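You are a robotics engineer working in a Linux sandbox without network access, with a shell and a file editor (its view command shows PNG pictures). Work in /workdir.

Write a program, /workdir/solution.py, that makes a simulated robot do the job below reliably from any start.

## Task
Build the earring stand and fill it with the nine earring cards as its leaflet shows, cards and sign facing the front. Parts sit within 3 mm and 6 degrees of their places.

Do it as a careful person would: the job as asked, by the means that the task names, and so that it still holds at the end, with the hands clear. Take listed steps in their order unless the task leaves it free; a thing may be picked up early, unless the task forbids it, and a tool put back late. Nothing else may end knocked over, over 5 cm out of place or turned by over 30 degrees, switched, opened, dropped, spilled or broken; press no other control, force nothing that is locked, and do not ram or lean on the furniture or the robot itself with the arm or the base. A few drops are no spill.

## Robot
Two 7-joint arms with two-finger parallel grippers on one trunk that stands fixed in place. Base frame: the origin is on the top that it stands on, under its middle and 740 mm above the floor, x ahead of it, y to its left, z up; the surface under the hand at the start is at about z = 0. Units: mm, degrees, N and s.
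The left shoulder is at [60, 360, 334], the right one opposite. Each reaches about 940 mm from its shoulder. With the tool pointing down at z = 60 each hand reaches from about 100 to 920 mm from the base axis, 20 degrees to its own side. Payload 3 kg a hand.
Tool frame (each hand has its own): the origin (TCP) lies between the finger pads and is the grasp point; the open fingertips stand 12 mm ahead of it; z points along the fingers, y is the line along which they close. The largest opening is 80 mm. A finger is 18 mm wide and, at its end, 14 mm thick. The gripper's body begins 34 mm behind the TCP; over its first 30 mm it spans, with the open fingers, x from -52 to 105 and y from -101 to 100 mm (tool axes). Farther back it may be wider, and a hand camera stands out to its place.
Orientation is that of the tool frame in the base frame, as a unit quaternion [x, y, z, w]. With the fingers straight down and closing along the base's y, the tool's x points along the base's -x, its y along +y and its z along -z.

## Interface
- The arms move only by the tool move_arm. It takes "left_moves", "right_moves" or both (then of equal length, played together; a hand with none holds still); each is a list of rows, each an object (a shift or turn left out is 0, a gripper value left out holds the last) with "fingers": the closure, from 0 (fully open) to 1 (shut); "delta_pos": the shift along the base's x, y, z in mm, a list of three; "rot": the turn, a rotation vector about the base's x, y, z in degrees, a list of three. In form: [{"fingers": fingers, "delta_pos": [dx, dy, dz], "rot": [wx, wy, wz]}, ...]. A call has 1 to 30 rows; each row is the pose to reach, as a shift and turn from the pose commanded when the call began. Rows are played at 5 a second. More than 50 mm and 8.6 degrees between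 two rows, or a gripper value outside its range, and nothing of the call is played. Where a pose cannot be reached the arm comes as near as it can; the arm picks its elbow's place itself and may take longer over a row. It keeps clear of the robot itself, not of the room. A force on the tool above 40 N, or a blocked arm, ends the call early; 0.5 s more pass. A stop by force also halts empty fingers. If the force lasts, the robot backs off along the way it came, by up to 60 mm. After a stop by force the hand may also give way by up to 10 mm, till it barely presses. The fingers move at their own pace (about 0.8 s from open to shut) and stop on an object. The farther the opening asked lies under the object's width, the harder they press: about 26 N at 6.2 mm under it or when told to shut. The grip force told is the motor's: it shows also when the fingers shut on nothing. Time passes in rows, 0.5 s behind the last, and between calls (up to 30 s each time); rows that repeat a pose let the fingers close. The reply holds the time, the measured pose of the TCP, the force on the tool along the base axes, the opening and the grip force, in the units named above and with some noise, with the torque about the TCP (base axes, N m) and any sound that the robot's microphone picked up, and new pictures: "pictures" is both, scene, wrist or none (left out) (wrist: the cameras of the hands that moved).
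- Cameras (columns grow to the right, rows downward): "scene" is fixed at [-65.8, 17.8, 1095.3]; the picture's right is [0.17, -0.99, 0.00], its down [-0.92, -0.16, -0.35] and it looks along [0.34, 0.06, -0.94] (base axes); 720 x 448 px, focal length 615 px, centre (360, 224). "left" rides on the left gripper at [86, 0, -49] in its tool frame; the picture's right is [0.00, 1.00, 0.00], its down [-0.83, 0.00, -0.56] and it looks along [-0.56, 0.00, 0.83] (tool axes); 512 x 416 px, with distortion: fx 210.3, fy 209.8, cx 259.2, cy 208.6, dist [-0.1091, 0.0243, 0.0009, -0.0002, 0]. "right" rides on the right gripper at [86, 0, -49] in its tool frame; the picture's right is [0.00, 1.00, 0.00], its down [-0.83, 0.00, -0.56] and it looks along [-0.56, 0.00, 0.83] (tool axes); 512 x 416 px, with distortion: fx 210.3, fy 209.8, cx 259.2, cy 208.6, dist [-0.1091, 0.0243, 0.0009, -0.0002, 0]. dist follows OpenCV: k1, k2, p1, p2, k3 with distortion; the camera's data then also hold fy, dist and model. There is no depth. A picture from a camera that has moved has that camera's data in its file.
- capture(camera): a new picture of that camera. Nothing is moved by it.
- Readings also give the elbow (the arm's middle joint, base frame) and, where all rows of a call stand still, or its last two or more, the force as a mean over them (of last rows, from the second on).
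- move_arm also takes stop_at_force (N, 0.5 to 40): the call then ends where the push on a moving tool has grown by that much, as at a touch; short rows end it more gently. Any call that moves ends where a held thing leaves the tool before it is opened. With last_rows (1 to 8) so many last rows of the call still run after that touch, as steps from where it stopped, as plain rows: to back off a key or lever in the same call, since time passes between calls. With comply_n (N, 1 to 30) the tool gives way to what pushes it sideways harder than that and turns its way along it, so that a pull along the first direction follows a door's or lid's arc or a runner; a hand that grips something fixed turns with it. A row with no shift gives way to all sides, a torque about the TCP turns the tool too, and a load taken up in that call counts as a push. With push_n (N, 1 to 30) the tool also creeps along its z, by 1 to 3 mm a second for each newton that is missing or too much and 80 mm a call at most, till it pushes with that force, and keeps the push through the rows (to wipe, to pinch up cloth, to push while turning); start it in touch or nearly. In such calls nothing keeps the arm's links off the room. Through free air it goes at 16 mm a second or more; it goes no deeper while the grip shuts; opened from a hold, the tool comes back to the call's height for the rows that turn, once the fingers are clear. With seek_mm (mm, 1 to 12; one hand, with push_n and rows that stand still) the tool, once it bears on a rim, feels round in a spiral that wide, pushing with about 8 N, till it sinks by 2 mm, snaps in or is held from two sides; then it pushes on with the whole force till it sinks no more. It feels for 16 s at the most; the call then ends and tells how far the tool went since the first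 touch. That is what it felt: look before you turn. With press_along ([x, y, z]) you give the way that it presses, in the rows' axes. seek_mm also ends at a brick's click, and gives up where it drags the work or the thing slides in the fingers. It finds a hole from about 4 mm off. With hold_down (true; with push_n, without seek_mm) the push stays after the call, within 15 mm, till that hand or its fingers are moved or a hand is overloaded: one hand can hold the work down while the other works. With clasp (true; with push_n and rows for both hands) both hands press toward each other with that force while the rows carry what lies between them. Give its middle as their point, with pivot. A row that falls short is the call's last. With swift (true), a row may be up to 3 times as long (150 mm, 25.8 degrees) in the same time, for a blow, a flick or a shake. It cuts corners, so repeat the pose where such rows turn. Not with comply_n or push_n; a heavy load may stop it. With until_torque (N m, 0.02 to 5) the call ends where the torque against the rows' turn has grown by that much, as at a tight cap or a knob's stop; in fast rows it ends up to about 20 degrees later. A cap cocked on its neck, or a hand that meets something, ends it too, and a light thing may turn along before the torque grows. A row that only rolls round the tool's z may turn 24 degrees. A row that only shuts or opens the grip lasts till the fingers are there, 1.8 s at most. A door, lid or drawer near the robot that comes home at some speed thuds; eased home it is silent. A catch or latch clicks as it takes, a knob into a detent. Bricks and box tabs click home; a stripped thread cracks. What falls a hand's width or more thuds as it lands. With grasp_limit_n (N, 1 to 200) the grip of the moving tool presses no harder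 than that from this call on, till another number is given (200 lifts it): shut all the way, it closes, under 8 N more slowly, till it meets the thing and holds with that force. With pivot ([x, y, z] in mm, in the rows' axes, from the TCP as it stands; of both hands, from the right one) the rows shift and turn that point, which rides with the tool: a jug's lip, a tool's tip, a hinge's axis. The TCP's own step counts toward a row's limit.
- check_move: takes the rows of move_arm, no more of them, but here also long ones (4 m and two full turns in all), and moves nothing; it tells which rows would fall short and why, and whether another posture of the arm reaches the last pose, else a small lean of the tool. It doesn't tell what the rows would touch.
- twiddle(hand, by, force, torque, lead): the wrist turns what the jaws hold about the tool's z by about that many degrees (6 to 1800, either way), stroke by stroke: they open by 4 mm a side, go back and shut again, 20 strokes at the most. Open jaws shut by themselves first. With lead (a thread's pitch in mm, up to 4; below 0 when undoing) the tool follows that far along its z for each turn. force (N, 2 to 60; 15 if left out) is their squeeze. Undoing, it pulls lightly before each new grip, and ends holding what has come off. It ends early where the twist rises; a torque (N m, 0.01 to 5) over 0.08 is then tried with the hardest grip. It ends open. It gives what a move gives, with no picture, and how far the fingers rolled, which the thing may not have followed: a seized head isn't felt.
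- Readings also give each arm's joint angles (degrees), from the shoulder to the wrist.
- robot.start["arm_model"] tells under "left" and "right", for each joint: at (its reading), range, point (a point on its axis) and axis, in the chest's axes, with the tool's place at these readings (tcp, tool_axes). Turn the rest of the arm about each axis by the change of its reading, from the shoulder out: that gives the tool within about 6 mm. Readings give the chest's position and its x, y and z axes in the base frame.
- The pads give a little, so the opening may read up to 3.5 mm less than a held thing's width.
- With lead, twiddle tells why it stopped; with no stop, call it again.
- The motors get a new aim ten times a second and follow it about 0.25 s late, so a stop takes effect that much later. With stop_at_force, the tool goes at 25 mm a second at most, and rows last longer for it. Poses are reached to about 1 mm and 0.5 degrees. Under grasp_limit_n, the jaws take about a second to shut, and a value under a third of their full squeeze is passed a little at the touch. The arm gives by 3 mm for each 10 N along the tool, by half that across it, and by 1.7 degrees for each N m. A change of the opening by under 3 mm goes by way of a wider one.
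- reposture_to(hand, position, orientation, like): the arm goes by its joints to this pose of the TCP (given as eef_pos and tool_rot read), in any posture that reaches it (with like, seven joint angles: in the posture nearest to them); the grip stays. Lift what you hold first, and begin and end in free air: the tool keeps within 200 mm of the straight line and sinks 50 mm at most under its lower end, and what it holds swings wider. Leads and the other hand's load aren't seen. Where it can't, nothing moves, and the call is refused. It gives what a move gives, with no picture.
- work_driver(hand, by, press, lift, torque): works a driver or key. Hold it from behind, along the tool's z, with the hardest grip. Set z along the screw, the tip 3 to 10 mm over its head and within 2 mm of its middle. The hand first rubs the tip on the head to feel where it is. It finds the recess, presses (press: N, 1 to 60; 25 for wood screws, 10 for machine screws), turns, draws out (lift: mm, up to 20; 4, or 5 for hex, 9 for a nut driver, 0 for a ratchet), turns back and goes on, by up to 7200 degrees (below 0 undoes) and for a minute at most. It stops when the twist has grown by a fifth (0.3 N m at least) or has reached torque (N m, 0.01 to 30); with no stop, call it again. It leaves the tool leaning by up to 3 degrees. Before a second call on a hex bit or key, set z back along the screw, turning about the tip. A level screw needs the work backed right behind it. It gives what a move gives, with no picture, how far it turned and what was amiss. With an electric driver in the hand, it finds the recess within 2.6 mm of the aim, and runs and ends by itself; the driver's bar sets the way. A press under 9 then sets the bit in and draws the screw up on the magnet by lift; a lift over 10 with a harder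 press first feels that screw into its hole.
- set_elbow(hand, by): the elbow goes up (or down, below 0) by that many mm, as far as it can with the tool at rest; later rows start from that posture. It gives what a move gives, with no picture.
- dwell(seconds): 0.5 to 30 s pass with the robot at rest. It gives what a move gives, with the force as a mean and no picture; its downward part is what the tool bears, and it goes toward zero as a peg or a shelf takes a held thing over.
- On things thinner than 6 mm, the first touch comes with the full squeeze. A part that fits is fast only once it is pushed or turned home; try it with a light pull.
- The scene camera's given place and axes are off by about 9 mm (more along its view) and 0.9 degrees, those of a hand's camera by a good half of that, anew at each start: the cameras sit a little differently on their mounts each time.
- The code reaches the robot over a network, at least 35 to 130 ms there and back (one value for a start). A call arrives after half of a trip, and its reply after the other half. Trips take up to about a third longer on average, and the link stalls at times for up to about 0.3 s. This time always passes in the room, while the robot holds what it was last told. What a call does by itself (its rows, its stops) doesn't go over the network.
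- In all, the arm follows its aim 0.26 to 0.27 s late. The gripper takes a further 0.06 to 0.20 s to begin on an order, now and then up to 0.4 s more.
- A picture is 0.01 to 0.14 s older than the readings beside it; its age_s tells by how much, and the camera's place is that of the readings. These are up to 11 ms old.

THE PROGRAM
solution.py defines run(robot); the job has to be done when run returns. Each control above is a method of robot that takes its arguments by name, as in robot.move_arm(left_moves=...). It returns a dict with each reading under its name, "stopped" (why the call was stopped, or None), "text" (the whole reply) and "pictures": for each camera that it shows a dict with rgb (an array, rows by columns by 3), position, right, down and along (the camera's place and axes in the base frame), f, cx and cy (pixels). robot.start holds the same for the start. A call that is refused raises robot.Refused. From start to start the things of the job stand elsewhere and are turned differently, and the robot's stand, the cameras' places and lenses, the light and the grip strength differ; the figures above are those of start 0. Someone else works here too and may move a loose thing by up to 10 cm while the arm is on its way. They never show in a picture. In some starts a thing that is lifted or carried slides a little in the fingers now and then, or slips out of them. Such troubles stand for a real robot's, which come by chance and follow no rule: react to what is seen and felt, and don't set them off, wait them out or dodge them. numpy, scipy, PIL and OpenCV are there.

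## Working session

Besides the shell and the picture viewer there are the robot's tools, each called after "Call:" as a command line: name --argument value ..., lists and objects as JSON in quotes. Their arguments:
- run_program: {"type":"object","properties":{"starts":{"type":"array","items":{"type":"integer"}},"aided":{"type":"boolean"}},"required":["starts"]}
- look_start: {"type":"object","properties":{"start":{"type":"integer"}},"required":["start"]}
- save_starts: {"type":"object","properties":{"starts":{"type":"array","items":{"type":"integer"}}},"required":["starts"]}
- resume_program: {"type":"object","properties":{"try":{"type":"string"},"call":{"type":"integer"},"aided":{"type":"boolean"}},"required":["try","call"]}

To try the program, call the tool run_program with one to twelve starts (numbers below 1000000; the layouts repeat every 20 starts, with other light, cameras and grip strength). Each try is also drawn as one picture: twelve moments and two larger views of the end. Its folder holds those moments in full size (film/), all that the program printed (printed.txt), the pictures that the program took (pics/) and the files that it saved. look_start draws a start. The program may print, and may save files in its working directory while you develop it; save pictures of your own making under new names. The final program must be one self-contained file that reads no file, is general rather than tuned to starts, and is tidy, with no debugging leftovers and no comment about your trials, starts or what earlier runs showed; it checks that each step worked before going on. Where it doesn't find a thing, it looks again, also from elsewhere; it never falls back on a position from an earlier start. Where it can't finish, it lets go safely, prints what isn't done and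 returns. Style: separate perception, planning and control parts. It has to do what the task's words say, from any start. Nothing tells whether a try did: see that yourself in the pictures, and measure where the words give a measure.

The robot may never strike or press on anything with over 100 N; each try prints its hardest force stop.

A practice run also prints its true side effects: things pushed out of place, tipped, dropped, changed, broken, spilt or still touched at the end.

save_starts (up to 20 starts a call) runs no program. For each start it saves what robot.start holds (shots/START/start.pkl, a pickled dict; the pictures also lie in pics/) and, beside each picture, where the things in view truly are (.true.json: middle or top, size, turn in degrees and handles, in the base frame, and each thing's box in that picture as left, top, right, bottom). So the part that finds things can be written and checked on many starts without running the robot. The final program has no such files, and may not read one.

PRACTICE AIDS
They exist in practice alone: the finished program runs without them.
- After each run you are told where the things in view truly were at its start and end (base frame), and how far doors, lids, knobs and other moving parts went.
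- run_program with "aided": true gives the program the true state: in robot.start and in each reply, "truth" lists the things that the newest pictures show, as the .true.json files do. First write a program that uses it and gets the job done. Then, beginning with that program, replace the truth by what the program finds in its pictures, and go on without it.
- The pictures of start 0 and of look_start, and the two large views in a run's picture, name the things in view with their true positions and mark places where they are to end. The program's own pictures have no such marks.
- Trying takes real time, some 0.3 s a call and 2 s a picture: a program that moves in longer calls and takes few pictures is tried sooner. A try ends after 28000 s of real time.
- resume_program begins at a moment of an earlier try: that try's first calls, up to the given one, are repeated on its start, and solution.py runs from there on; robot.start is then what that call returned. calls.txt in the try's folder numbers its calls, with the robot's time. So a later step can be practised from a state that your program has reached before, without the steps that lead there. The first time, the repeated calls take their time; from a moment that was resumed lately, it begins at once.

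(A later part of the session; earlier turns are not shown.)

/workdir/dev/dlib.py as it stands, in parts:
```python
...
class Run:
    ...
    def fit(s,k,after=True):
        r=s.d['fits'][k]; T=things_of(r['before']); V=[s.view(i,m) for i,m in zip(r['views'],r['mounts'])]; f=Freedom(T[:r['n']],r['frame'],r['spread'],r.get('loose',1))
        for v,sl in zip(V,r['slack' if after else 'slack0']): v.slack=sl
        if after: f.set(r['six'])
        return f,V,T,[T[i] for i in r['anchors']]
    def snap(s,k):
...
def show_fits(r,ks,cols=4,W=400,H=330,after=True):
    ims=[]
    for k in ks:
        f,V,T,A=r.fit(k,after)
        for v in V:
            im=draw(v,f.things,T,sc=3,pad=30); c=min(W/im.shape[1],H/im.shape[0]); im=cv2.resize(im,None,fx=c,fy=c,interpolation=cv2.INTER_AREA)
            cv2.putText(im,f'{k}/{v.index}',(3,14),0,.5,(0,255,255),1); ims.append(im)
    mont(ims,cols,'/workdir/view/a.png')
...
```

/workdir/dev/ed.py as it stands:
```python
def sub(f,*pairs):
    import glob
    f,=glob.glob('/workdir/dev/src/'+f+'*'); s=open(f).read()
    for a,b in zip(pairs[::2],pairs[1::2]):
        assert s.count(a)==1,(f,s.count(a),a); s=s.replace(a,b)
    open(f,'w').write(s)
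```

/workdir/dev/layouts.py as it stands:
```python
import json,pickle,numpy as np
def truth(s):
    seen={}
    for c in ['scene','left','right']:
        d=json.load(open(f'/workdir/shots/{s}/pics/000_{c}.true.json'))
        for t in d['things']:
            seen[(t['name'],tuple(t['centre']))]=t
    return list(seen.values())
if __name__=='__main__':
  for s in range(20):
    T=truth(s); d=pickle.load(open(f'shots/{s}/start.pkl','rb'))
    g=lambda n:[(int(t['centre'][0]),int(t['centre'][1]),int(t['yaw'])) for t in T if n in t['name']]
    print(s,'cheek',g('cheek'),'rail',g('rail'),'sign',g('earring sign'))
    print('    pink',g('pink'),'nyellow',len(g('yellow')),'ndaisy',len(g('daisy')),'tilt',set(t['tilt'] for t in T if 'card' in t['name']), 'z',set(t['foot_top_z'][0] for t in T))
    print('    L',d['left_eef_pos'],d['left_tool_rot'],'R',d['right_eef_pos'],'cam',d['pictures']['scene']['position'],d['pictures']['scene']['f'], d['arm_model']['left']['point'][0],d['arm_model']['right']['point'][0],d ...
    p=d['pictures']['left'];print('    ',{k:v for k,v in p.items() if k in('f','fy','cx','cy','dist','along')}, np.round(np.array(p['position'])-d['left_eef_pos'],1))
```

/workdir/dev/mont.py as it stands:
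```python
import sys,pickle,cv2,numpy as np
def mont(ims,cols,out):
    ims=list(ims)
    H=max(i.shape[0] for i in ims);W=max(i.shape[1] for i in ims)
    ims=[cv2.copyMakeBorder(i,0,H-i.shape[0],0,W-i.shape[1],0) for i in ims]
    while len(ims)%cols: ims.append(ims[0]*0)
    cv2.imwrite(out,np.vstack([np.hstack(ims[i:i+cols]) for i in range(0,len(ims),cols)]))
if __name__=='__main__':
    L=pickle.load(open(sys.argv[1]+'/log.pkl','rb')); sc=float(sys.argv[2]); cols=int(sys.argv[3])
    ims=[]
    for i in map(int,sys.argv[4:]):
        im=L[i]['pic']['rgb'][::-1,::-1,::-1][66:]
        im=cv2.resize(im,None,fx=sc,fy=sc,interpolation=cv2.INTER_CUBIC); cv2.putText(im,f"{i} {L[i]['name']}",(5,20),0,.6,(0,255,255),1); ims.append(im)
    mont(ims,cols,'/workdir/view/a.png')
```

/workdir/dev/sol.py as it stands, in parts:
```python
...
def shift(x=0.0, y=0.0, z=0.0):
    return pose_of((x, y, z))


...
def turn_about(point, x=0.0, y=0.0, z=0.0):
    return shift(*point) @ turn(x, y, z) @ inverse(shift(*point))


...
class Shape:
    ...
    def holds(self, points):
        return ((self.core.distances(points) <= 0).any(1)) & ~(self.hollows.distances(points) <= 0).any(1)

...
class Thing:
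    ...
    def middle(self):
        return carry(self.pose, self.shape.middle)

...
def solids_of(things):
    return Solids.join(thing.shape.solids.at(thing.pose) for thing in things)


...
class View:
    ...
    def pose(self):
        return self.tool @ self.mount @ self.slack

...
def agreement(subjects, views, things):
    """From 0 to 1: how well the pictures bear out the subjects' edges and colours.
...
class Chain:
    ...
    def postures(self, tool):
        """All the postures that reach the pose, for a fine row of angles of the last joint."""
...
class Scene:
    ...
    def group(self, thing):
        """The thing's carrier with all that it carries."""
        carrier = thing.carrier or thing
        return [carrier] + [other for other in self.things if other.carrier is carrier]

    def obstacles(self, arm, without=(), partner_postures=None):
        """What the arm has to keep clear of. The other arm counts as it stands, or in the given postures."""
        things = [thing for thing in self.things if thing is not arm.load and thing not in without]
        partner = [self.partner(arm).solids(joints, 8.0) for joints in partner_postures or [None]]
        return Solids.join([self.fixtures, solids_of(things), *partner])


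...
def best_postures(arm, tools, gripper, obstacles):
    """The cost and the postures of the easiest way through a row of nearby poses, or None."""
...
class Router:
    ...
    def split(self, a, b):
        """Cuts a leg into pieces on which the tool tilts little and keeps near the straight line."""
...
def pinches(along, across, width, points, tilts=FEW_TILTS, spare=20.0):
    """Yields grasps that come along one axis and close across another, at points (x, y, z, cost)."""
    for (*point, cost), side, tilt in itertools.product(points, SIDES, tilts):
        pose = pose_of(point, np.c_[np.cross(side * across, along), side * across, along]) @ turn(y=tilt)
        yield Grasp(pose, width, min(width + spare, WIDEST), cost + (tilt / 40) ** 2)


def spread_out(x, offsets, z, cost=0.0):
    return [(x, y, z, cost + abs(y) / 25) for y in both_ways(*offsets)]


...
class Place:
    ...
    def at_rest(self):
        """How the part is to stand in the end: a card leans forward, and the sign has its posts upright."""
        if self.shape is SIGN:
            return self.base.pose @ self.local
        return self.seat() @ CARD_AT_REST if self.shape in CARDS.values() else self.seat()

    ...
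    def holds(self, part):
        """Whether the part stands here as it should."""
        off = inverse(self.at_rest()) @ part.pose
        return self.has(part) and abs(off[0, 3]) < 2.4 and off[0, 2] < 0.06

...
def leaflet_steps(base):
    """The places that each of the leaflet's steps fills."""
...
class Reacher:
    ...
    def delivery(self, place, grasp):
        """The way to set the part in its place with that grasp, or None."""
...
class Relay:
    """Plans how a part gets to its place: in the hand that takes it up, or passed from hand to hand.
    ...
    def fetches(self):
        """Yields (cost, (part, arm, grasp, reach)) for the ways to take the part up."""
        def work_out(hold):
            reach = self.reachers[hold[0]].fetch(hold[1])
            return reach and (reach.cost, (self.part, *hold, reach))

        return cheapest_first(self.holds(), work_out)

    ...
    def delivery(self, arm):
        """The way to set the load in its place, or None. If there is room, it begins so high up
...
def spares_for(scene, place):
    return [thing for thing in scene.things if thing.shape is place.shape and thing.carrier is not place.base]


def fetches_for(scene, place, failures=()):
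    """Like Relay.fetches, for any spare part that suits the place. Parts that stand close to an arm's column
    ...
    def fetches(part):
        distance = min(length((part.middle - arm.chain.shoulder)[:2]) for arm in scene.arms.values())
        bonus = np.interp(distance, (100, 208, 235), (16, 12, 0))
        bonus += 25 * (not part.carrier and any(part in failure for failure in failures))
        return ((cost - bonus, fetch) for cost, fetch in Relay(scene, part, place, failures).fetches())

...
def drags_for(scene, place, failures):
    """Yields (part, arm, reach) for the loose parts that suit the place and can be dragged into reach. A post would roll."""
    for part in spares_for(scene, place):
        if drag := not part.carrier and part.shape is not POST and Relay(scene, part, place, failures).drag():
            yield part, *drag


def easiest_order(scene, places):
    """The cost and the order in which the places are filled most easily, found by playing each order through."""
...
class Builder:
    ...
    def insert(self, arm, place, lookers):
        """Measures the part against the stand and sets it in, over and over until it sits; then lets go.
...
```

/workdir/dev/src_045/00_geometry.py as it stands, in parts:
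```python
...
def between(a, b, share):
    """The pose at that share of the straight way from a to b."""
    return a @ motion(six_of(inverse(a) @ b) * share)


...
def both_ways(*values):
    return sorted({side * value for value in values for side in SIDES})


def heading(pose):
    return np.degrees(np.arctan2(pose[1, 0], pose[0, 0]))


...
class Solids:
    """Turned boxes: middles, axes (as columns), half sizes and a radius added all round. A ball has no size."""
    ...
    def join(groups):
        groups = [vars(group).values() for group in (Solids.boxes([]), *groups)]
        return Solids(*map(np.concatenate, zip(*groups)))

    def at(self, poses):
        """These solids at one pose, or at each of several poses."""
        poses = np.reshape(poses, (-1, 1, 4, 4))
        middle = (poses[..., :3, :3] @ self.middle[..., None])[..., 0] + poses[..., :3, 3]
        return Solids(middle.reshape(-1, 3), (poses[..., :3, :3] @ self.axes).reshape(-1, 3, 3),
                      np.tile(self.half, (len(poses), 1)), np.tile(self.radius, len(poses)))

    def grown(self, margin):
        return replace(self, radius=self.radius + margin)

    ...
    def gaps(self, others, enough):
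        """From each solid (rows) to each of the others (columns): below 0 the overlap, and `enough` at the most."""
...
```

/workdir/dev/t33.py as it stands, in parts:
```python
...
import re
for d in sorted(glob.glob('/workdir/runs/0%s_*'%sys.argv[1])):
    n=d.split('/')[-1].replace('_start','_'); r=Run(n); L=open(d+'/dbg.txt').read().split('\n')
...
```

```bash
cd /workdir && dev/py - <<'E'
import sys; sys.path.insert(0,'dev')
from ed import sub
sub('34','''        # A card in a slot rocks out of the way.
        self.obstacles = Solids.join([firm, solids_of(cards).grown(-3)])
''','''        # A card in a slot rocks out of the way: a little at any time, and farther for the hand's body if need be.
        self.obstacles = Solids.join([firm, solids_of(cards).grown(-3)])
        self.give = 3.0 * (np.arange(len(self.obstacles.radius)) >= len(firm.radius))
''','''        gaps = hand.at([*way, between(*way[-2:], 0.5)]).gaps(self.obstacles, 15).min(1).reshape(len(way) + 1, -1).min(0)
        body, fingers = gaps[:-6].min(), gaps[-6:].min()
        found = body > 2 and fingers > 1.5 and best_postures(self.arm, way, hand, self.obstacles)
        tightness = 3 * (1 - body / 15) ** 2 + 3 * max(1 - fingers / 5, 0) ** 2
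''','''        gaps = hand.at([*way, between(*way[-2:], 0.5)]).gaps(self.obstacles, 15).reshape(len(way) + 1, -1, len(self.give))
        body, fingers = gaps[:, :-6].min(), gaps[:, -6:].min()
        found = np.all(gaps[:, :-6] + self.give > 2) and fingers > 1.5 and best_postures(self.arm, way, hand, self.obstacles)
        tightness = 3 * (1 - body / 15) ** 2 + 6 * max(2 - body, 0) + 3 * max(1 - fingers / 5, 0) ** 2
''')
sub('32','''    yield from pinches(Z, X, 1.5, spread_out(0, (0, 13), 2, 0.5))
''','''    yield from pinches(-Z, X, 1.5, spread_out(0, (0, 13), 70, 3), both_ways(16, 21))
    yield from pinches(Z, X, 1.5, spread_out(0, (0, 13), 2, 0.5))
''')
E
grep -n "def both_ways" -A3 dev/src/00_geometry.py; dev/build.sh lib; dev/py - <<'E'
import sys; sys.path.insert(0,'dev')
from dlib import *
import re
def show(n,name,top=4):
    r=Run(n); l=next(l for l in open(r.dir+'/dbg.txt') if l.startswith('== '+name)); sc,_,pl=r.snap(int(l.split()[-1]))
    for part in spares_for(sc,pl):
        R=Relay(sc,part,pl); D=[(c,h) for c,h in R.holds() if R.reachers[h[0]].delivery(pl,h[1])]
        print(n,name,part.middle.round(),round(heading(part.pose)),'deliveries',len(D),[(round(float(c),1),a.hand,g.pose[:3,3].tolist()) for c,(a,g) in D[:3]])
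        for c,(_,a,g,re_) in itertools.islice(R.fetches(),top): print('   fetch',round(c,1),a.hand,g.pose[:3,3],g.pose[:3,2].round(2),round(re_.cost,1),re_.postures[-1].round())
    return sc
show('45_102','middle card on the bottom',2); show('42_92','middle card on the bottom',2)
sc=show('45_106','sign')
show('42_96','middle card on the top'); show('42_91','middle card on the middle'); show('45_100','left card on the middle'); show('45_117','left card on the top',2)
E
```

```text
91:def both_ways(*values):
92-    return sorted({side * value for value in values for side in SIDES})
93-
94-
45_102 middle card on the bottom [210. 762.  38.] 14 deliveries 17 [(8.2, 'right', [0.0, 0.0, 70.0]), (8.7, 'right', [0.0, 0.0, 70.0]), (9.6, 'right', [0.0, -13.0, 67.0])]
   fetch 19.0 left [ 0. 24. 65.] [ 0.   -0.91 -0.41] 0.6 [-80.  46.  -1.  98.  21. 100.  13.]
   fetch 19.7 left [ 0. 21. 60.] [ 0. -1.  0.] 2.1 [-82.  64.  -1.  78.  26. 126.  15.]
42_92 middle card on the bottom [297. 734.  38.] 0 deliveries 18 [(6.3, 'right', [0.0, 0.0, 67.0]), (6.4, 'right', [0.0, 0.0, 67.0]), (8.7, 'right', [0.0, 0.0, 70.0])]
   fetch 19.1 left [ 0. 24. 65.] [ 0.   -0.91 -0.41] 0.5 [-67.  49.  -1.  93.  21. 102.  13.]
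   fetch 19.8 left [ 0. 21. 60.] [ 0. -1.  0.] 2.0 [-74.  67.   5.  72.  23. 128.  19.]
45_106 sign [456. 217.  18.] -1 deliveries 323 [(0.3, 'left', [0.0, 0.0, 27.0]), (0.3, 'left', [0.0, 0.0, 27.0]), (0.4, 'right', [0.0, 0.0, 27.0])]
   fetch 10.6 left [  0. -20.  27.] [ 0.  0. -1.] 5.5 [ -26.   29.   38.  145. -114.   21.   27.]
42_96 middle card on the top [251. 325.  38.] -9 deliveries 212 [(0.3, 'right', [0.0, 0.0, 62.0]), (0.5, 'left', [0.0, 0.0, 62.0]), (0.6, 'right', [0.0, 13.0, 62.0])]
   fetch 10.1 left [  0. -24.  65.] [ 0.    0.87 -0.5 ] 5.9 [ 31.  12.  18. 164. -51.  65.  -1.]
42_96 middle card on the top [296. 317.  38.] -9 deliveries 212 [(0.3, 'right', [0.0, 0.0, 62.0]), (0.5, 'left', [0.0, 0.0, 62.0]), (0.6, 'right', [0.0, 13.0, 62.0])]
   fetch 0.6 right [ 0.  0. 62.] [ 0.  0. -1.] 0.3 [ 57.  51.  17.  83. -17.  48.  -1.]
   fetch 0.9 right [ 0. 13. 62.] [ 0.  0. -1.] 0.3 [ 58.  53.  17.  79. -18.  50.  -1.]
   fetch 1.3 right [ 0.  0. 67.] [ 0.   -0.14 -0.99] 0.3 [ 58.  55.  18.  73. -18.  62.  -1.]
   fetch 1.3 right [ 0.  0. 67.] [ 0.    0.14 -0.99] 0.2 [ 59.  47.  13.  92. -13.  35.  -3.]
42_96 middle card on the top [340. 310.  38.] -9 deliveries 212 [(0.3, 'right', [0.0, 0.0, 62.0]), (0.5, 'left', [0.0, 0.0, 62.0]), (0.6, 'right', [0.0, 13.0, 62.0])]
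   fetch 0.6 right [ 0.  0. 62.] [ 0.  0. -1.] 0.2 [60. 52.  9. 81. -9. 49. -9.]
   fetch 0.8 right [ 0. 13. 62.] [ 0.  0. -1.] 0.2 [61. 54.  9. 76. -9. 51. -9.]
   fetch 1.3 right [ 0.  0. 67.] [ 0.    0.14 -0.99] 0.2 [ 60.  48.   8.  89.  -6.  36. -11.]
   fetch 1.3 right [ 0.  0. 67.] [ 0.    0.28 -0.96] 0.2 [ 61.  46.   7.  96.  -1.  23. -15.]
42_91 middle card on the middle [234. 313.  38.] -15 deliveries 145 [(1.9, 'right', [0.0, 0.0, 67.0]), (2.2, 'left', [0.0, 0.0, 67.0]), (2.4, 'left', [0.0, -13.0, 67.0])]
   fetch 5.2 right [ 0.  0. 56.] [-0.42  0.   -0.91] 0.6 [ 43.  55.  35.  89. -11.  45. -91.]
   fetch 5.7 right [ 0.  0. 56.] [ 0.  0. -1.] 3.2 [ 32.  72.  63.  86. -72.  69. -55.]
45_100 left card on the middle [233. 366.  38.] 3 deliveries 194 [(1.7, 'right', [0.0, 0.0, 67.0]), (2.1, 'right', [0.0, 0.0, 62.0]), (2.2, 'right', [0.0, 13.0, 67.0])]
   fetch 7.0 right [ 0.  0. 56.] [-0.42  0.   -0.91] 2.1 [  63.   63.   15.   62.    6.   64. -115.]
   fetch 22.3 left [ 0.  0. 56.] [-0.77  0.   -0.64] 1.8 [  6.   7.  -8. 165.   2.  54.  -1.]
45_100 left card on the middle [278. 369.  38.] 3 deliveries 194 [(1.7, 'right', [0.0, 0.0, 67.0]), (2.1, 'right', [0.0, 0.0, 62.0]), (2.2, 'right', [0.0, 13.0, 67.0])]
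   fetch 3.1 right [ 0.  0. 67.] [ 0.  0. -1.] 1.4 [ 49.  67.  41.  65. -43.  63.  -3.]
   fetch 3.2 right [  0. -13.  67.] [ 0.  0. -1.] 1.0 [ 48.  63.  39.  70. -40.  60.  -3.]
   fetch 3.4 right [ 0.  0. 67.] [ 0.    0.14 -0.99] 1.0 [ 42.  66.  46.  74. -49.  52.   1.]
   fetch 3.5 right [ 0.  0. 62.] [ 0.  0. -1.] 1.4 [ 49.  67.  41.  65. -43.  62.  -3.]
45_100 left card on the middle [323. 372.  38.] 3 deliveries 194 [(1.7, 'right', [0.0, 0.0, 67.0]), (2.1, 'right', [0.0, 0.0, 62.0]), (2.2, 'right', [0.0, 13.0, 67.0])]
   fetch 2.8 right [ 0.  0. 67.] [ 0.  0. -1.] 1.1 [ 61.  64.  16.  58. -16.  60. -17.]
   fetch 3.2 right [ 0.  0. 62.] [ 0.  0. -1.] 1.1 [ 61.  64.  16.  58. -16.  60. -17.]
   fetch 3.6 right [ 0. 13. 67.] [ 0.    0.14 -0.99] 0.6 [ 61.  61.  14.  65. -12.  48. -19.]
   fetch 3.6 right [  0. -13.  67.] [ 0.  0. -1.] 1.4 [ 43.  71.  48.  62. -50.  66.  -5.]
45_117 left card on the top [216. 273.  38.] -22 deliveries 260 [(0.0, 'right', [0.0, 0.0, 62.0]), (0.2, 'left', [0.0, 0.0, 62.0]), (0.5, 'right', [0.0, -13.0, 62.0])]
   fetch 5.9 left [  0. -24.  65.] [ 0.    0.91 -0.41] 3.5 [ 77.  16.  -6. 162. -40.  67.  -3.]
   fetch 6.6 left [  0. -24.  65.] [ 0.    0.87 -0.5 ] 4.1 [ 68.  11.   0. 165. -43.  63.  -3.]
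45_117 left card on the top [258. 256.  38.] -22 deliveries 260 [(0.0, 'right', [0.0, 0.0, 62.0]), (0.2, 'left', [0.0, 0.0, 62.0]), (0.5, 'right', [0.0, -13.0, 62.0])]
   fetch 0.5 right [ 0.  0. 62.] [ 0.  0. -1.] 0.4 [ 47.  42.  26. 103. -27.  41.  21.]
   fetch 0.9 right [  0. -13.  62.] [ 0.  0. -1.] 0.4 [ 50.  40.  23. 107. -23.  38.  19.]
45_117 left card on the top [300. 239.  38.] -22 deliveries 260 [(0.0, 'right', [0.0, 0.0, 62.0]), (0.2, 'left', [0.0, 0.0, 62.0]), (0.5, 'right', [0.0, -13.0, 62.0])]
   fetch 0.5 right [ 0.  0. 62.] [ 0.  0. -1.] 0.5 [ 40.  43.  29. 103. -31.  41.  19.]
   fetch 1.0 right [  0. -13.  62.] [ 0.  0. -1.] 0.5 [ 40.  41.  29. 107. -30.  40.  19.]
```

```bash
cd /workdir && cat dev/t27.py | head -30; cat > dev/t40.py <<'E'
# plays the whole job through on perturbed surveys
from dlib import *
def play(sc,steps):
    out=[]
    for step in steps:
        cost,order=easiest_order(sc,step)
        for pl in order:
            o=next(fetches_for(sc,pl),None)
            if o: part=o[1][0]
            else:
                d=next(drags_for(sc,pl,[]),None); part=d[0] if d else spares_for(sc,pl)[0]
                out.append((pl.name,'drag' if d else 'NONE',part.middle.round()[:2].tolist()))
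            part.pose=pl.at_rest(); part.carrier=pl.base; pl.part=part
    return out
def jiggle(sc,rng,mm,deg):
    for t in sc.things:
        if not t.carrier:
            m=shift(*rng.normal(0,mm,2))@turn_about(t.middle,z=rng.normal(0,deg))
            for u in sc.group(t): u.pose=m@u.pose
if __name__=='__main__':
  for seed in range(int(sys.argv[1])):
    for n in sys.argv[2:]:
        sc,_,_=Run(n).snap(0); jiggle(sc,np.random.default_rng([seed,int(n.split('_')[1])]),2,1); t=time.time()
        print(n,int(n.split('_')[1])%20,seed,play(sc,leaflet_steps(sc.things[0])),'%.0fs'%(time.time()-t),flush=True)
E
(nohup dev/py dev/t40.py 4 42_88 42_89 42_90 42_91 42_92 42_93 42_94 42_95 42_96 42_98 > /tmp/a.txt 2>&1 &) ; (nohup dev/py dev/t40.py 4 45_100 45_101 45_102 45_103 45_104 45_105 45_106 45_107 45_119 45_117 > /tmp/b.txt 2>&1 &); sleep 500; cat /tmp/a.txt /tmp/b.txt
```

```text
# top views of kept fallen cases
from dlib import *
def topview(sc,part,R=220,c=0.75,label=''):
    im=np.full((int(2*R*c),int(2*R*c),3),235,'u1'); o=part.middle[:2]
    px=lambda P:np.round(np.c_[R-(P[:,1]-o[1]),R-(P[:,0]-o[0])]*c).astype('i4')
    L=[]
    for t in sc.things+[None]:
        S=t.shape.solids.at(t.pose) if t else sc.fixtures
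        for m,a,h,rad in zip(S.middle,S.axes,S.half,S.radius):
            P=m+(lattice(*[(-1,1)]*3)*(h+rad))@a.T
            if P[:,2].max()>0.1: L.append((P[:,2].max()+1000*(t is part),P,t))
    for z,P,t in sorted(L,key=lambda x:x[0]):
        H=cv2.convexHull(px(P)); g=int(max(200-z,30)); cv2.fillConvexPoly(im,H,(0,0,255) if t is part else (g,g,g) if t else (200,150,100)); cv2.polylines(im,[H],True,(0,0,0))
    for a in sc.arms.values(): cv2.circle(im,tuple(px(a.chain.shoulder[None])[0].tolist()),int(70*c),(0,150,0),2)
    cv2.putText(im,label,(3,14),0,.5,(255,0,0),1); return im
if __name__=='__main__':
    K=pickle.load(open('/tmp/keep_%s.pkl'%sys.argv[1],'rb')); ims=[]
    for n,(d,k,i,p,ok) in enumerate(K):
        if ok: continue
        sc,_,place=Run(d).snap(k); part=sc.things[i]; part.pose=p; ims.append(topview(sc,part,label=f'{n} {d} z{part.middle[2]:.0f}'))
    mont(ims,4,'/workdir/view/a.png')
42_88 8 0 [] 69s
42_89 9 0 [] 74s
42_90 10 0 [] 74s
42_91 11 0 [] 110s
42_92 12 0 [] 82s
42_93 13 0 [] 69s
45_100 0 0 [] 85s
45_101 1 0 [] 62s
45_102 2 0 [] 81s
45_103 3 0 [] 90s
45_104 4 0 [] 93s
45_105 5 0 [] 84s
```

```bash
cd /workdir && awk '/^== right post/{f=1} /^== inspect/{f=0} f' runs/045_start100/dbg.txt | grep -v "^ glide.*r togo\|^ glide.*l togo" | cut -c1-170 | head -90
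```

```text
== right post call 874 t 1443 snap 55
 FETCH post [380.56 -88.47 6. ] right grasp [0. 0. 196.] [0. -0.21 -0.98] w12 r0 cost 0.4 [40. -6. 3. 146. -12. 49. -43.] call 874 t 1443 snap 56
 fit146 parts block [107] [0.75 0.43 -0. 0. -0. 0.03] agree 0.93 doubt 0.85
 grip 11.2 F [0.5, -0.3, 0.4] [0.01, -0.02, 0.01]
 DELIVER right 3 cost 0.1 [59. 5. -8. 125. -8. 60. -35.] call 885 t 1472 snap 57
 fit147 base [108, 109] [-0.35 0.71 0. 0. -0. 0.09] agree 0.87 doubt 0.51
 fit148 post [108, 109] [0.6 -0.01 0.45 0.01 0.83 0.01] agree 0.78 doubt 0.91
 glide 899 r TOUCH togo [0.29 -0.57 -20.77] off [-0.29 0.57 -0. ] [0. 0. 0.] F [0.1, -0.2, 0.1] w 10.8
 meanF r [-0.09 0.05 2.66]
 FEEL [-0. 0. 0.]
 LOWER False h 20.3
 fit149 base [110, 111] [0.01 0.05 0. 0. -0. 0. ] agree 0.88 doubt 0.51
 fit150 post [110, 111] [0.07 0.06 0.18 -0.01 0.09 0.01] agree 0.78 doubt 0.79
 glide 909 r TOUCH togo [-0.12 -0.71 -20.71] off [0.13 0.71 0. ] [-0. 0. -0.] F [0.8, 0.3, 1.0] w 10.8
 meanF r [0.23 -0.14 2.83]
 FEEL [0. -0. 0.]
 LOWER False h 19.3
 fit151 base [112, 113] [-0.09 -0.1 0. 0. -0. 0. ] agree 0.87 doubt 0.51
 fit152 post [112, 113] [-2.13 -0.04 6.71 0.06 -0.03 0.01] agree 0.85 doubt 2.08
NOTE examine right call 917 t 1522 snap 58
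 fit153 post [114, 115] [0.13 -0.01 0.67 -0.09 -0.58 -0.02] agree 0.87 doubt 0.95
 DELIVER right 3 cost 0.4 [73. 6. -26. 123. 7. 64. 13.] call 930 t 1542 snap 59
 fit154 base [116, 117] [-0.09 -0.53 0. 0. -0. 0.03] agree 0.89 doubt 0.48
 fit155 post [116, 117] [-0.12 0.08 -0.16 -0.06 -0.04 -0.01] agree 0.80 doubt 0.75
 glide 946 r TOUCH togo [0.29 0.11 -13.33] off [-0.29 -0.11 -0. ] [-0. 0. -0.] F [0.7, 0.1, 1.6] w 10.8
 meanF r [0.13 -0.1 4.65]
 FEEL [0. -0. 0.]
 LOWER False h 12.5
 fit156 base [118, 119] [-0.14 -0.06 0. -0. -0. 0. ] agree 0.87 doubt 0.49
 fit157 post [118, 119] [-0.07 0. 0.14 0.09 0.1 0.02] agree 0.81 doubt 0.74
 glide 958 r TOUCH togo [-1.11 -0.42 -13.19] off [1.11 0.42 0. ] [0. -0. -0.] F [0.4, 0.1, 1.4] w 10.9
 meanF r [0.11 0.2 2.45]
 FEEL [0. 0. 0.]
 LOWER False h 12.4
 fit158 base [120, 121] [0.05 0.01 0. -0. -0. 0.01] agree 0.87 doubt 0.49
 fit159 post [120, 121] [-0.01 0.04 0.23 -0.15 0.03 -0.03] agree 0.81 doubt 0.83
 glide 968 r TOUCH togo [-0.57 -0.26 -12.96] off [0.57 0.26 0. ] [0. 0. 0.] F [0.8, 0.3, -0.1] w 10.8
 meanF r [0.05 0.07 2.72]
 FEEL [0. 0. 0.]
 LOWER False h 11.4
 fit160 base [122, 123] [0. 0.02 0. -0. -0. 0.01] agree 0.89 doubt 0.48
 fit161 post [122, 123] [-0.12 0.03 0.23 -0.03 0.06 -0.01] agree 0.81 doubt 0.76
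 glide 978 r TOUCH togo [-1.01 -0.49 -12.51] off [1.01 0.49 0. ] [0. 0. 0.] F [-0.8, 0.0, 0.5] w 11.1
 meanF r [0.26 -0.12 4.7 ]
 FEEL [0. -0. 0.]
 LOWER False h 11.9
 fit162 base [124, 125] [0.01 0.01 0. -0. -0. -0.01] agree 0.89 doubt 0.48
 fit163 post [124, 125] [-0.18 0.03 0.15 0.18 -0.49 0.04] agree 0.81 doubt 0.73
 glide 990 r TOUCH togo [-1.19 -0.2 -12.22] off [1.19 0.2 0. ] [0. 0. 0.] F [-0.3, 0.4, 0.8] w 11.1
 meanF r [0.22 -0.4 2.8 ]
 FEEL [0. -0. 0.]
 LOWER False h 10.6
 fit164 base [126, 127] [0.03 0. 0. -0. -0. 0. ] agree 0.89 doubt 0.48
 fit165 post [126, 127] [0.11 -0. 0.59 0.33 -0.04 0.07] agree 0.83 doubt 0.72
 glide 999 r TOUCH togo [-0.86 -1.84 -3.97] off [0.77 0.99 -0.22] [0. -0. -0.] F [0.0, -1.3, -0.2] w 11.1
 LOWER False h 28.0
TROUBLE in deliver the right post does not go in snap 60
NOTE examine right call 1000 t 1651 snap 61
 fit166 post [128, 129] [-0.15 -0.01 0.1 -0.49 0.13 -0.11] agree 0.83 doubt 0.96
 DELIVER right 3 cost 0.4 [74. 6. -27. 122. 6. 64. 13.] call 1012 t 1666 snap 62
 fit167 base [130, 131] [0.08 -0.1 0. -0. -0. -0.03] agree 0.90 doubt 0.49
 fit168 post [130, 131] [-2.11 0.05 10.46 -0.03 0.12 -0.01] agree 0.90 doubt 0.69
NOTE examine right call 1025 t 1689 snap 63
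 fit169 post [132, 133] [0.05 -0.05 -0.5 -0.06 -0.06 -0.02] agree 0.95 doubt 0.83
 DELIVER right 3 cost 0.4 [80. 5. -34. 122. 7. 65. 13.] call 1038 t 1705 snap 64
 fit170 base [134, 135] [0.01 0.11 0. -0. -0. 0.03] agree 0.88 doubt 0.49
 fit171 post [134, 135] [-0.09 0.02 0.22 0.14 0.17 0.02] agree 0.90 doubt 0.64
 LOWER True h -0.5
 fit172 post [136, 137] [0.46 -0.21 -0.04 0.04 -0.01 -0. ] agree 0.91 doubt 0.57
 holds [0.46 -0.21 -0.04 0.04 -0.01 -0. ]
== left post call 1061 t 1744 snap 65
 FETCH post [385.05 -131.83 6. ] right grasp [0. 0. 196.] [0. 0. -1.] w12 r0 cost 0.2 [38. -13. -3. 155. -1. 38. -59.] call 1061 t 1744 snap 66
 fit173 parts block [138] [0.01 -0. 0. -0. -0. -0.14] agree 0.93 doubt 0.87
 grip 11.6 F [-0.2, 0.3, -0.3] [0.01, 0.01, -0.03]
 DELIVER right 3 cost 0.2 [59. 15. -3. 112. 1. 53. -65.] call 1074 t 1769 snap 67
 fit174 base [139, 140] [0.39 0.07 0. -0. -0. -0.08] agree 0.90 doubt 0.53
 fit175 post [139, 140] [-0.42 -0.06 0.14 0.13 0.14 0.02] agree 0.90 doubt 0.51
 LOWER True h -0.3
 fit176 post [141, 142] [0.6 -0.01 -0.27 -0.03 -0.09 -0.01] agree 0.95 doubt 0.61
 holds [0.6 -0.01 -0.27 -0.03 -0.09 -0.01]
```

```bash
cd /workdir && cat dev/src/21_fit.py
```

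```text
class Outline:
    """The points of a thing's edges that a view shows. On a rim the thing ends; `out` points away from it."""

    def __init__(self, thing, view, things):
        edges, eye = thing.shape.edges, carry(inverse(thing.pose), view.pose[:3, 3])
        rays, distances = unit(eye - edges.point), length(eye - edges.point)
        facing = dot(edges.normals, rays[:, None])
        breadths = np.abs(facing) * edges.widths
        rim = (facing.max(1) > 0) & (facing.min(1) <= 0)
        crease = ((facing.min(1) > 0) & (dot(edges.normals[:, 0], edges.normals[:, 1]) < 0.5)
                  & (breadths.min(1) * view.picture["f"] > 3 * distances))
        keep = np.flatnonzero((rim | crease) & (distances > 40))
        keep = keep[~thing.shape.core.hide(eye, edges.point[keep] + 0.05 * edges.normals[keep].sum(1))]
        cover = solids_of(other for other in things if other is not thing).grown(1.5)
        keep = keep[view.shows(carry(thing.pose, edges.point[keep]), cover)]
        out = unit(np.cross(edges.along[keep], rays[keep]))
        out *= np.where(dot(out, edges.normals[keep].sum(1)) < 0, -1, 1)[:, None]
        self.thing, self.view = thing, view
        self.rim, self.breadth = rim[keep], breadths[keep].sum(1)
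        self.local = edges.point[keep], edges.along[keep], out
        self.update()

    def update(self):
        """Follows a small change of the thing's or the view's pose."""
        point, along, out = self.local
        rotation = self.thing.pose[:3, :3]
        self.point, self.out = carry(self.thing.pose, point), out @ rotation.T
        self.pixel, ahead, outside = self.view.pixels(self.point + 0.1 * np.array([0 * out, along @ rotation.T, self.out]))
        self.tangent = unit(ahead - self.pixel)
        across = outside - self.pixel
        across -= self.tangent * dot(across, self.tangent)[:, None]
        self.normal, self.scale = unit(across), np.maximum(length(across) / 0.1, 0.05)

    def measure(self, reach):
        """Looks up to `reach` pixels to both sides for the picture's edge: its place and how much it counts."""
        steps = np.arange(-reach - 1.5, reach + 1.6, 0.5)
        lines = self.pixel[:, None] + self.normal[:, None] * steps[:, None]
        strips = lines[:, None] + np.array([-1.0, 0, 1])[:, None, None] * self.tangent[:, None, None]
        profile = self.view.colours(strips, cv2.INTER_CUBIC).mean(1)
        slope = length((profile[:, 3:] - profile[:, :-3]) @ TO_TONE.T * (1.7, 1.5, 1.5))
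        steps = steps[2:-3] + 0.25
        before, here, after = slope[:, :-2], slope[:, 1:-1], slope[:, 2:]
        peaks = np.sqrt(here) * (here >= before) * (here > after) * np.exp(-0.5 * (steps / reach) ** 2)
        own = likeness(self.view.tones_of(profile[self.rim]), self.thing.shape.material)
        peaks[self.rim] *= 1 + 0.7 * (own[:, :-5] - own[:, 5:])
        best = np.arange(len(peaks)), peaks.argmax(1)
        bend = np.maximum(2 * here[best] - before[best] - after[best], 1e-3)
        offset = steps[best[1]] + np.clip(0.25 * (after[best] - before[best]) / bend, -0.25, 0.25)
        self.found = self.pixel + self.normal * offset[:, None]
        self.worth = (peaks[best] > 0) * np.clip((here[best] - 4) / 12, 0, 1)

    def misses(self):
        return dot(self.found - self.pixel, self.normal)

    def slopes(self, frame):
        """How many pixels each point goes outward for a mm or a degree of motion in the frame."""
        push = self.out * self.scale[:, None]
        return np.c_[push @ frame[:3, :3], np.radians(np.cross(self.point - frame[:3, 3], push) @ frame[:3, :3])]


class Freedom:
    """Things that may shift and turn together, in the axes of a frame and by about the given spread.
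    `loose` tells in which of these six ways they may also have gone much farther."""

    def __init__(self, things, frame, spread, loose=1):
        self.things, self.frame, self.spread, self.loose = things, frame, np.maximum(spread, 1e-3), np.array(loose)
        self.origins = [inverse(frame) @ thing.pose for thing in things]
        self.six = np.zeros(6)
        self.covariance = np.diag(self.spread ** 2)

    def set(self, six):
        self.six = six
        for thing, origin in zip(self.things, self.origins):
            thing.pose = self.frame @ motion(six) @ origin

    def doubt(self):
        """The standard deviation of the worst known corner."""
        arms = np.concatenate([carry(origin, t.shape.corners) for t, origin in zip(self.things, self.origins)])
        slopes = [np.c_[np.eye(3), np.radians(np.cross(np.eye(3), arm).T)] for arm in arms]
        return np.sqrt(max(np.trace(slope @ self.covariance @ slope.T) for slope in slopes))


def search(freedom, views, things, random, trials=450):
    """Moves the free things to where their rims part their own colour from another one, trying many poses."""
    best = freedom.six[None]
    for narrowing, pixels in ((1.2, 12.0), (0.5, 8.0), (0.25, 5.0), (0.12, 3.5), (0.06, 2.5)):
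        noise = random.normal(0, freedom.spread, (trials, 6))
        single = np.eye(6)[random.choice(6, trials // 3, p=freedom.spread / freedom.spread.sum())]
        noise *= np.r_[np.zeros((len(best), 6)), 1.2 * single, np.full((trials, 6), narrowing)][:trials]
        sixes = np.resize(best, (trials, 6)) + noise
        turns = freedom.frame[:3, :3] @ Rotation.from_rotvec(sixes[:, 3:], degrees=True).as_matrix()
        shifts = carry(freedom.frame, sixes[:, :3])
        to_frame = inverse(freedom.frame @ motion(freedom.six))
        outlines = [Outline(thing, view, things) for thing in freedom.things for view in views]
        stride = sum(line.rim.sum() for line in outlines) // 160 + 1
        scores = [np.zeros((trials, 1))]
        for line in outlines:
            rim = np.flatnonzero(line.rim)[::stride]
            far = random.uniform(1.2, pixels, len(rim)) / line.scale[rim]
            offsets = np.array([-np.minimum(far, line.breadth[rim] / 2), far])
            probes = carry(to_frame, line.point[rim] + offsets[..., None] * line.out[rim]).reshape(-1, 3)
            tones = line.view.tones((probes @ turns.transpose(0, 2, 1) + shifts[:, None]).astype(np.float32))
            inside, outside = np.split(tones, 2, axis=1)
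            own = likeness(inside, line.thing.shape.material)
            scores.append((0.15 + 0.85 * own) * (0.25 + 0.75 * contrast(inside, outside)))
        score = np.concatenate(scores, axis=1).mean(1) - 0.002 * np.sum((sixes / freedom.spread) ** 2, axis=1)
        best = sixes[np.argsort(-score)[:6]]
        freedom.set(best[0])


VIEW_SPREAD = np.array([0.4, 0.4, 0.4, 0.08, 0.08, 0.08])
MOUNT_SPREAD = np.array([6.0, 6.0, 6.0, 0.5, 0.5, 0.5])


def refine(freedoms, views, things, anchors=(), reaches=(3.0, 2.0, 1.5), mounts=()):
    """Fits the free things, the views' slack and the given mounts to the edges in the pictures.
    The anchors stay where they are and so tie the views down."""
    owners = {thing: k for k, freedom in enumerate(freedoms) for thing in freedom.things}
    spreads = np.concatenate([f.spread for f in freedoms] + [VIEW_SPREAD] * len(views) + [MOUNT_SPREAD] * len(mounts))
    for reach in reaches:
        outlines = [Outline(thing, view, things) for thing in (*owners, *anchors) for view in views]
        outlines = [line for line in outlines if len(line.point)]
        for line in outlines:
            line.measure(reach)
        for tolerance in (reach / 2, reach / 3, reach / 4):
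            state = np.concatenate([f.six for f in freedoms] + [six_of(view.slack) for view in views]
                                   + [six_of(inverse(GIVEN_MOUNT) @ mount) for mount in mounts])
            matrix, vector = np.diag(spreads ** -2), -state / spreads ** 2
            for line in outlines:
                line.update()
                camera = -line.slopes(line.view.pose)
                blocks = {len(freedoms) + views.index(line.view): camera}
                blocks.update({len(freedoms) + len(views) + k: camera
                               for k, mount in enumerate(mounts) if mount is line.view.mount})
                if line.thing in owners:
                    freedom = freedoms[owners[line.thing]]
                    blocks[owners[line.thing]] = line.slopes(freedom.frame @ shift(*freedom.six[:3]))
                columns = (6 * np.array(list(blocks))[:, None] + np.arange(6)).ravel()
                slopes, misses = np.hstack(list(blocks.values())), line.misses()
                weighted = slopes.T * line.worth / (1 + (misses / tolerance) ** 2)
                matrix[np.ix_(columns, columns)] += weighted @ slopes
                vector[columns] += weighted @ misses
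            covariance = np.linalg.inv(matrix)
            steps = iter((covariance @ vector).reshape(-1, 6))
            for k, freedom in enumerate(freedoms):
                freedom.set(freedom.six + next(steps))
                freedom.covariance = covariance[6 * k:6 * k + 6, 6 * k:6 * k + 6]
            for view in views:
                view.slack = view.slack @ motion(next(steps))
            for mount in mounts:
                mount[:] = mount @ motion(next(steps))


def agreement(subjects, views, things):
    """From 0 to 1: how well the pictures bear out the subjects' edges and colours.
    A few points prove little, and neither does the colour of what shows only as a thin strip."""
    edges, colours, weights = [np.zeros(5 * max(len(views) - 1, 1))], [0.5], [1.0]
    for thing, view in itertools.product(subjects, views):
        shape, line = thing.shape, Outline(thing, view, things)
        line.measure(2.0)
        inside = line.point - line.out * np.minimum(2.5 / line.scale, line.breadth / 2)[:, None]
        own = np.minimum(0.4 + 2 * likeness(view.tones(inside), shape.material), 1)
        edges.append((own * np.minimum(2 * line.worth, 1) * np.clip(2 - np.abs(line.misses()), 0, 1))[line.rim])
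        cover = Solids.join([solids_of(other for other in things if other is not thing), shape.trim.at(thing.pose)])
        inner = carry(thing.pose, shape.inner)
        pixels = view.pixels(inner[view.shows(inner, cover)])
        if len(pixels) > 3:
            colours.append(likeness(view.tones_of(view.colours(pixels)), shape.material).mean())
            weights.append(len(pixels) * min(np.linalg.eigvalsh(np.cov(pixels.T))[0] / 20 + 0.05, 1))
    return min(np.concatenate(edges).mean(), 1.3 * np.average(colours, weights=weights))


def marking_evidence(thing, pose, views, things):
    """Above 0 if the pictures show the thing's markings where that pose has them, below 0 if they show none there."""
    cover, evidence = solids_of(other for other in things if other is not thing), 0.0
    for marking, view in itertools.product(thing.shape.markings, views):
        points, plain = carry(pose, marking.points), carry(pose, marking.plain)
        ray = view.pose[:3, 3] - points.mean(0)
        weight = (dot(unit(ray), pose[:3, :3] @ marking.normal) - 0.2) * 200 / length(ray) / len(points)
        marked, plain = (view.tones(group[view.shows(group, cover)]) for group in (points, plain))
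        if weight > 0 and len(plain):
            own = np.average(plain, axis=0, weights=likeness(plain, thing.shape.material) + 1e-3)
            evidence += weight * np.sum(contrast(marked / marking.boldness, own / marking.boldness) - 0.45)
    return evidence


def settle_flip(thing, views, things):
    """Turns the thing the way round that its markings speak for, and notes which flips they leave open.
    A flip that was ruled out takes strong evidence."""
    flips = [shift(), *thing.shape.flips]
    credit = [0.35] + [0.32 * any(np.allclose(flip, other) for other in thing.open_flips) for flip in flips[1:]]
    evidence = np.add(credit, [marking_evidence(thing, thing.pose @ flip, views, things) for flip in flips])
    best, *others = np.argsort(-evidence)
    thing.pose = thing.pose @ flips[best]
    thing.open_flips = [inverse(flips[best]) @ flips[k] for k in others if evidence[k] > evidence[best] - 0.2]


FOUND, CERTAIN = 0.55, 0.82


def locate(freedom, views, things, anchors=(), widenings=(1, 1, 1)):
    """Finds the free things near where they are thought to be, and returns the agreement. Each attempt searches
    in the spread times a widening, or not at all if that is 0. Things that aren't found stay where they were."""
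    spread, slacks, results = freedom.spread, [view.slack for view in views], []
    for attempt, widening in enumerate(widenings):
        freedom.spread = spread * np.maximum(widening * freedom.loose, 1)
        if widening:
            search(freedom, views, things, np.random.default_rng(attempt))
        refine([freedom], views, things, anchors)
        agreed = agreement(freedom.things, views, things)
        results.append((agreed - 0.03 * np.log2(1 + widening), agreed, freedom.six, freedom.covariance,
                        [view.slack for view in views]))
        freedom.set(np.zeros(6))
        for view, slack in zip(views, slacks):
            view.slack = slack
        if agreed > CERTAIN:
            break
    _, agreed, six, freedom.covariance, slacks = max(results, key=lambda result: result[0])
    freedom.spread = spread
    if agreed > FOUND:
        freedom.set(six)
        for view, slack in zip(views, slacks):
            view.slack = slack
    return agreed
```

```bash
cd /workdir && dev/py - <<'E'
import sys; sys.path.insert(0,'dev')
from dlib import *
show_fits(Run('45_100'),[148,153,168,171])
E
```

```text
(no output)
```

View /workdir/view/a.png

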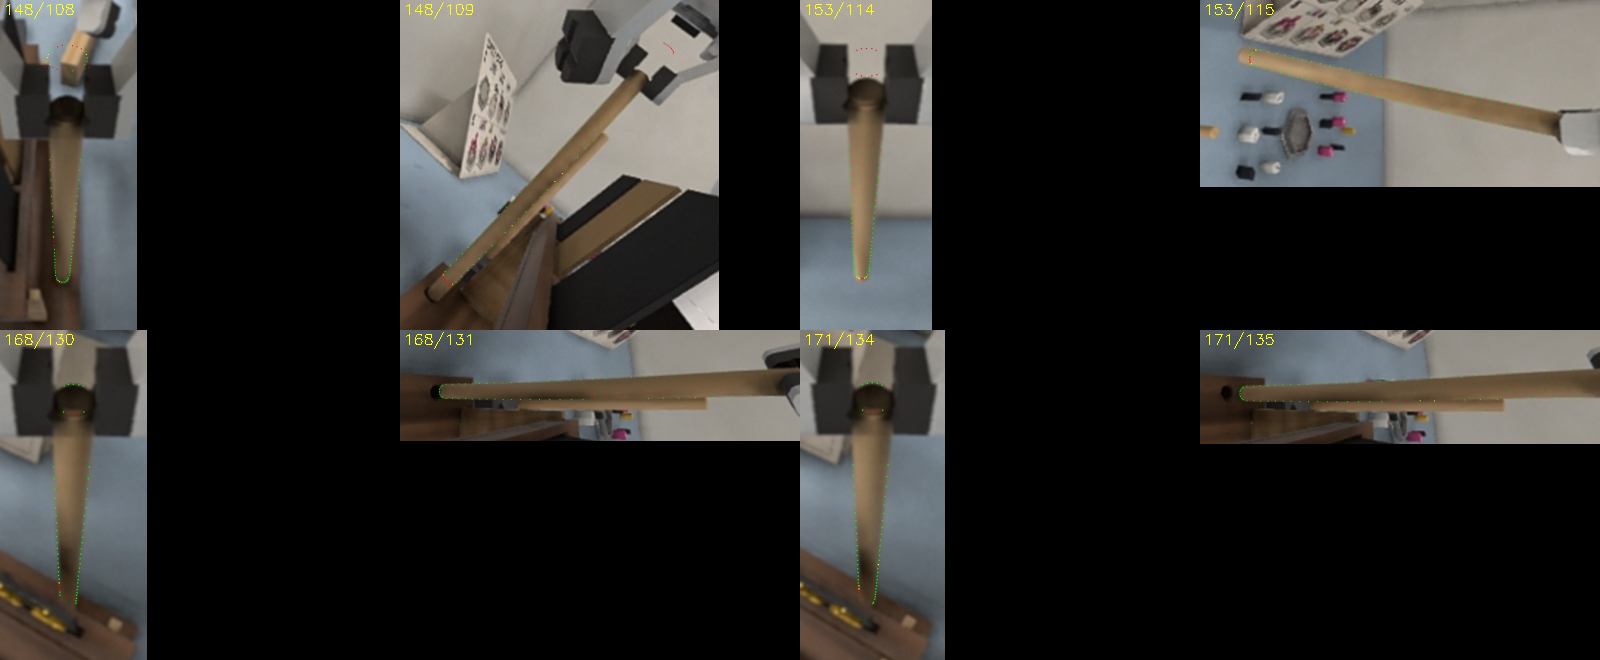

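```bash
cd /workdir && cat > dev/t41.py <<'E'
# scan of held slender parts along their length
from dlib import *
kind=sys.argv[1]; G=[]
for d in sorted(sum((glob.glob('/workdir/runs/0%s_*'%a) for a in sys.argv[2:]),[])):
    n=d.split('/')[-1].replace('_start','_'); r=Run(n)
    for k,rec in enumerate(r.d['fits']):
        if rec['before'][0][0]!=kind or rec['spread'][1]!=0.2: continue
        f,V,T,A=r.fit(k); p=f.things[0]; start=p.pose; ax=np.eye(3)[p.shape.size.argmax()]; D=np.arange(-24,24.1,1.5); S=[]; t=time.time()
        for x in D: p.pose=start@shift(*x*ax); S.append(agreement([p],V,T))
        S=np.array(S); far=np.abs(D)>2; j=np.argmax(np.where(far,S,0)); G.append(S[j]-S[16])
        if G[-1]>0: print(n,k,'now %.2f best %.2f at %.1f'%(S[16],S[j],D[j]),'%.1fs'%(time.time()-t),flush=True)
print(len(G),np.percentile(G,[5,25,50,75,90]))
E
dev/py dev/t41.py post 45 42 37 | tail -40; cat /tmp/a.txt /tmp/b.txt | grep -v "\[\]"
```

```text
045_100 148 now 0.78 best 0.90 at -19.5 0.2s
045_100 150 now 0.78 best 0.91 at -19.5 0.4s
045_100 152 now 0.85 best 0.90 at -12.0 0.3s
045_100 153 now 0.87 best 0.94 at -10.5 0.3s
045_100 155 now 0.80 best 0.87 at -12.0 0.3s
045_100 157 now 0.81 best 0.90 at -21.0 0.3s
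045_100 159 now 0.81 best 0.89 at -21.0 0.3s
045_100 161 now 0.81 best 0.90 at -21.0 0.4s
045_100 163 now 0.81 best 0.89 at -12.0 0.2s
045_100 165 now 0.83 best 0.92 at -19.5 0.3s
045_100 166 now 0.83 best 0.93 at -10.5 0.2s
045_100 168 now 0.90 best 0.91 at -9.0 0.4s
045_104 163 now 0.84 best 0.85 at -24.0 0.2s
80 [-0.09 -0.07 -0.05 -0.02  0.07]
```

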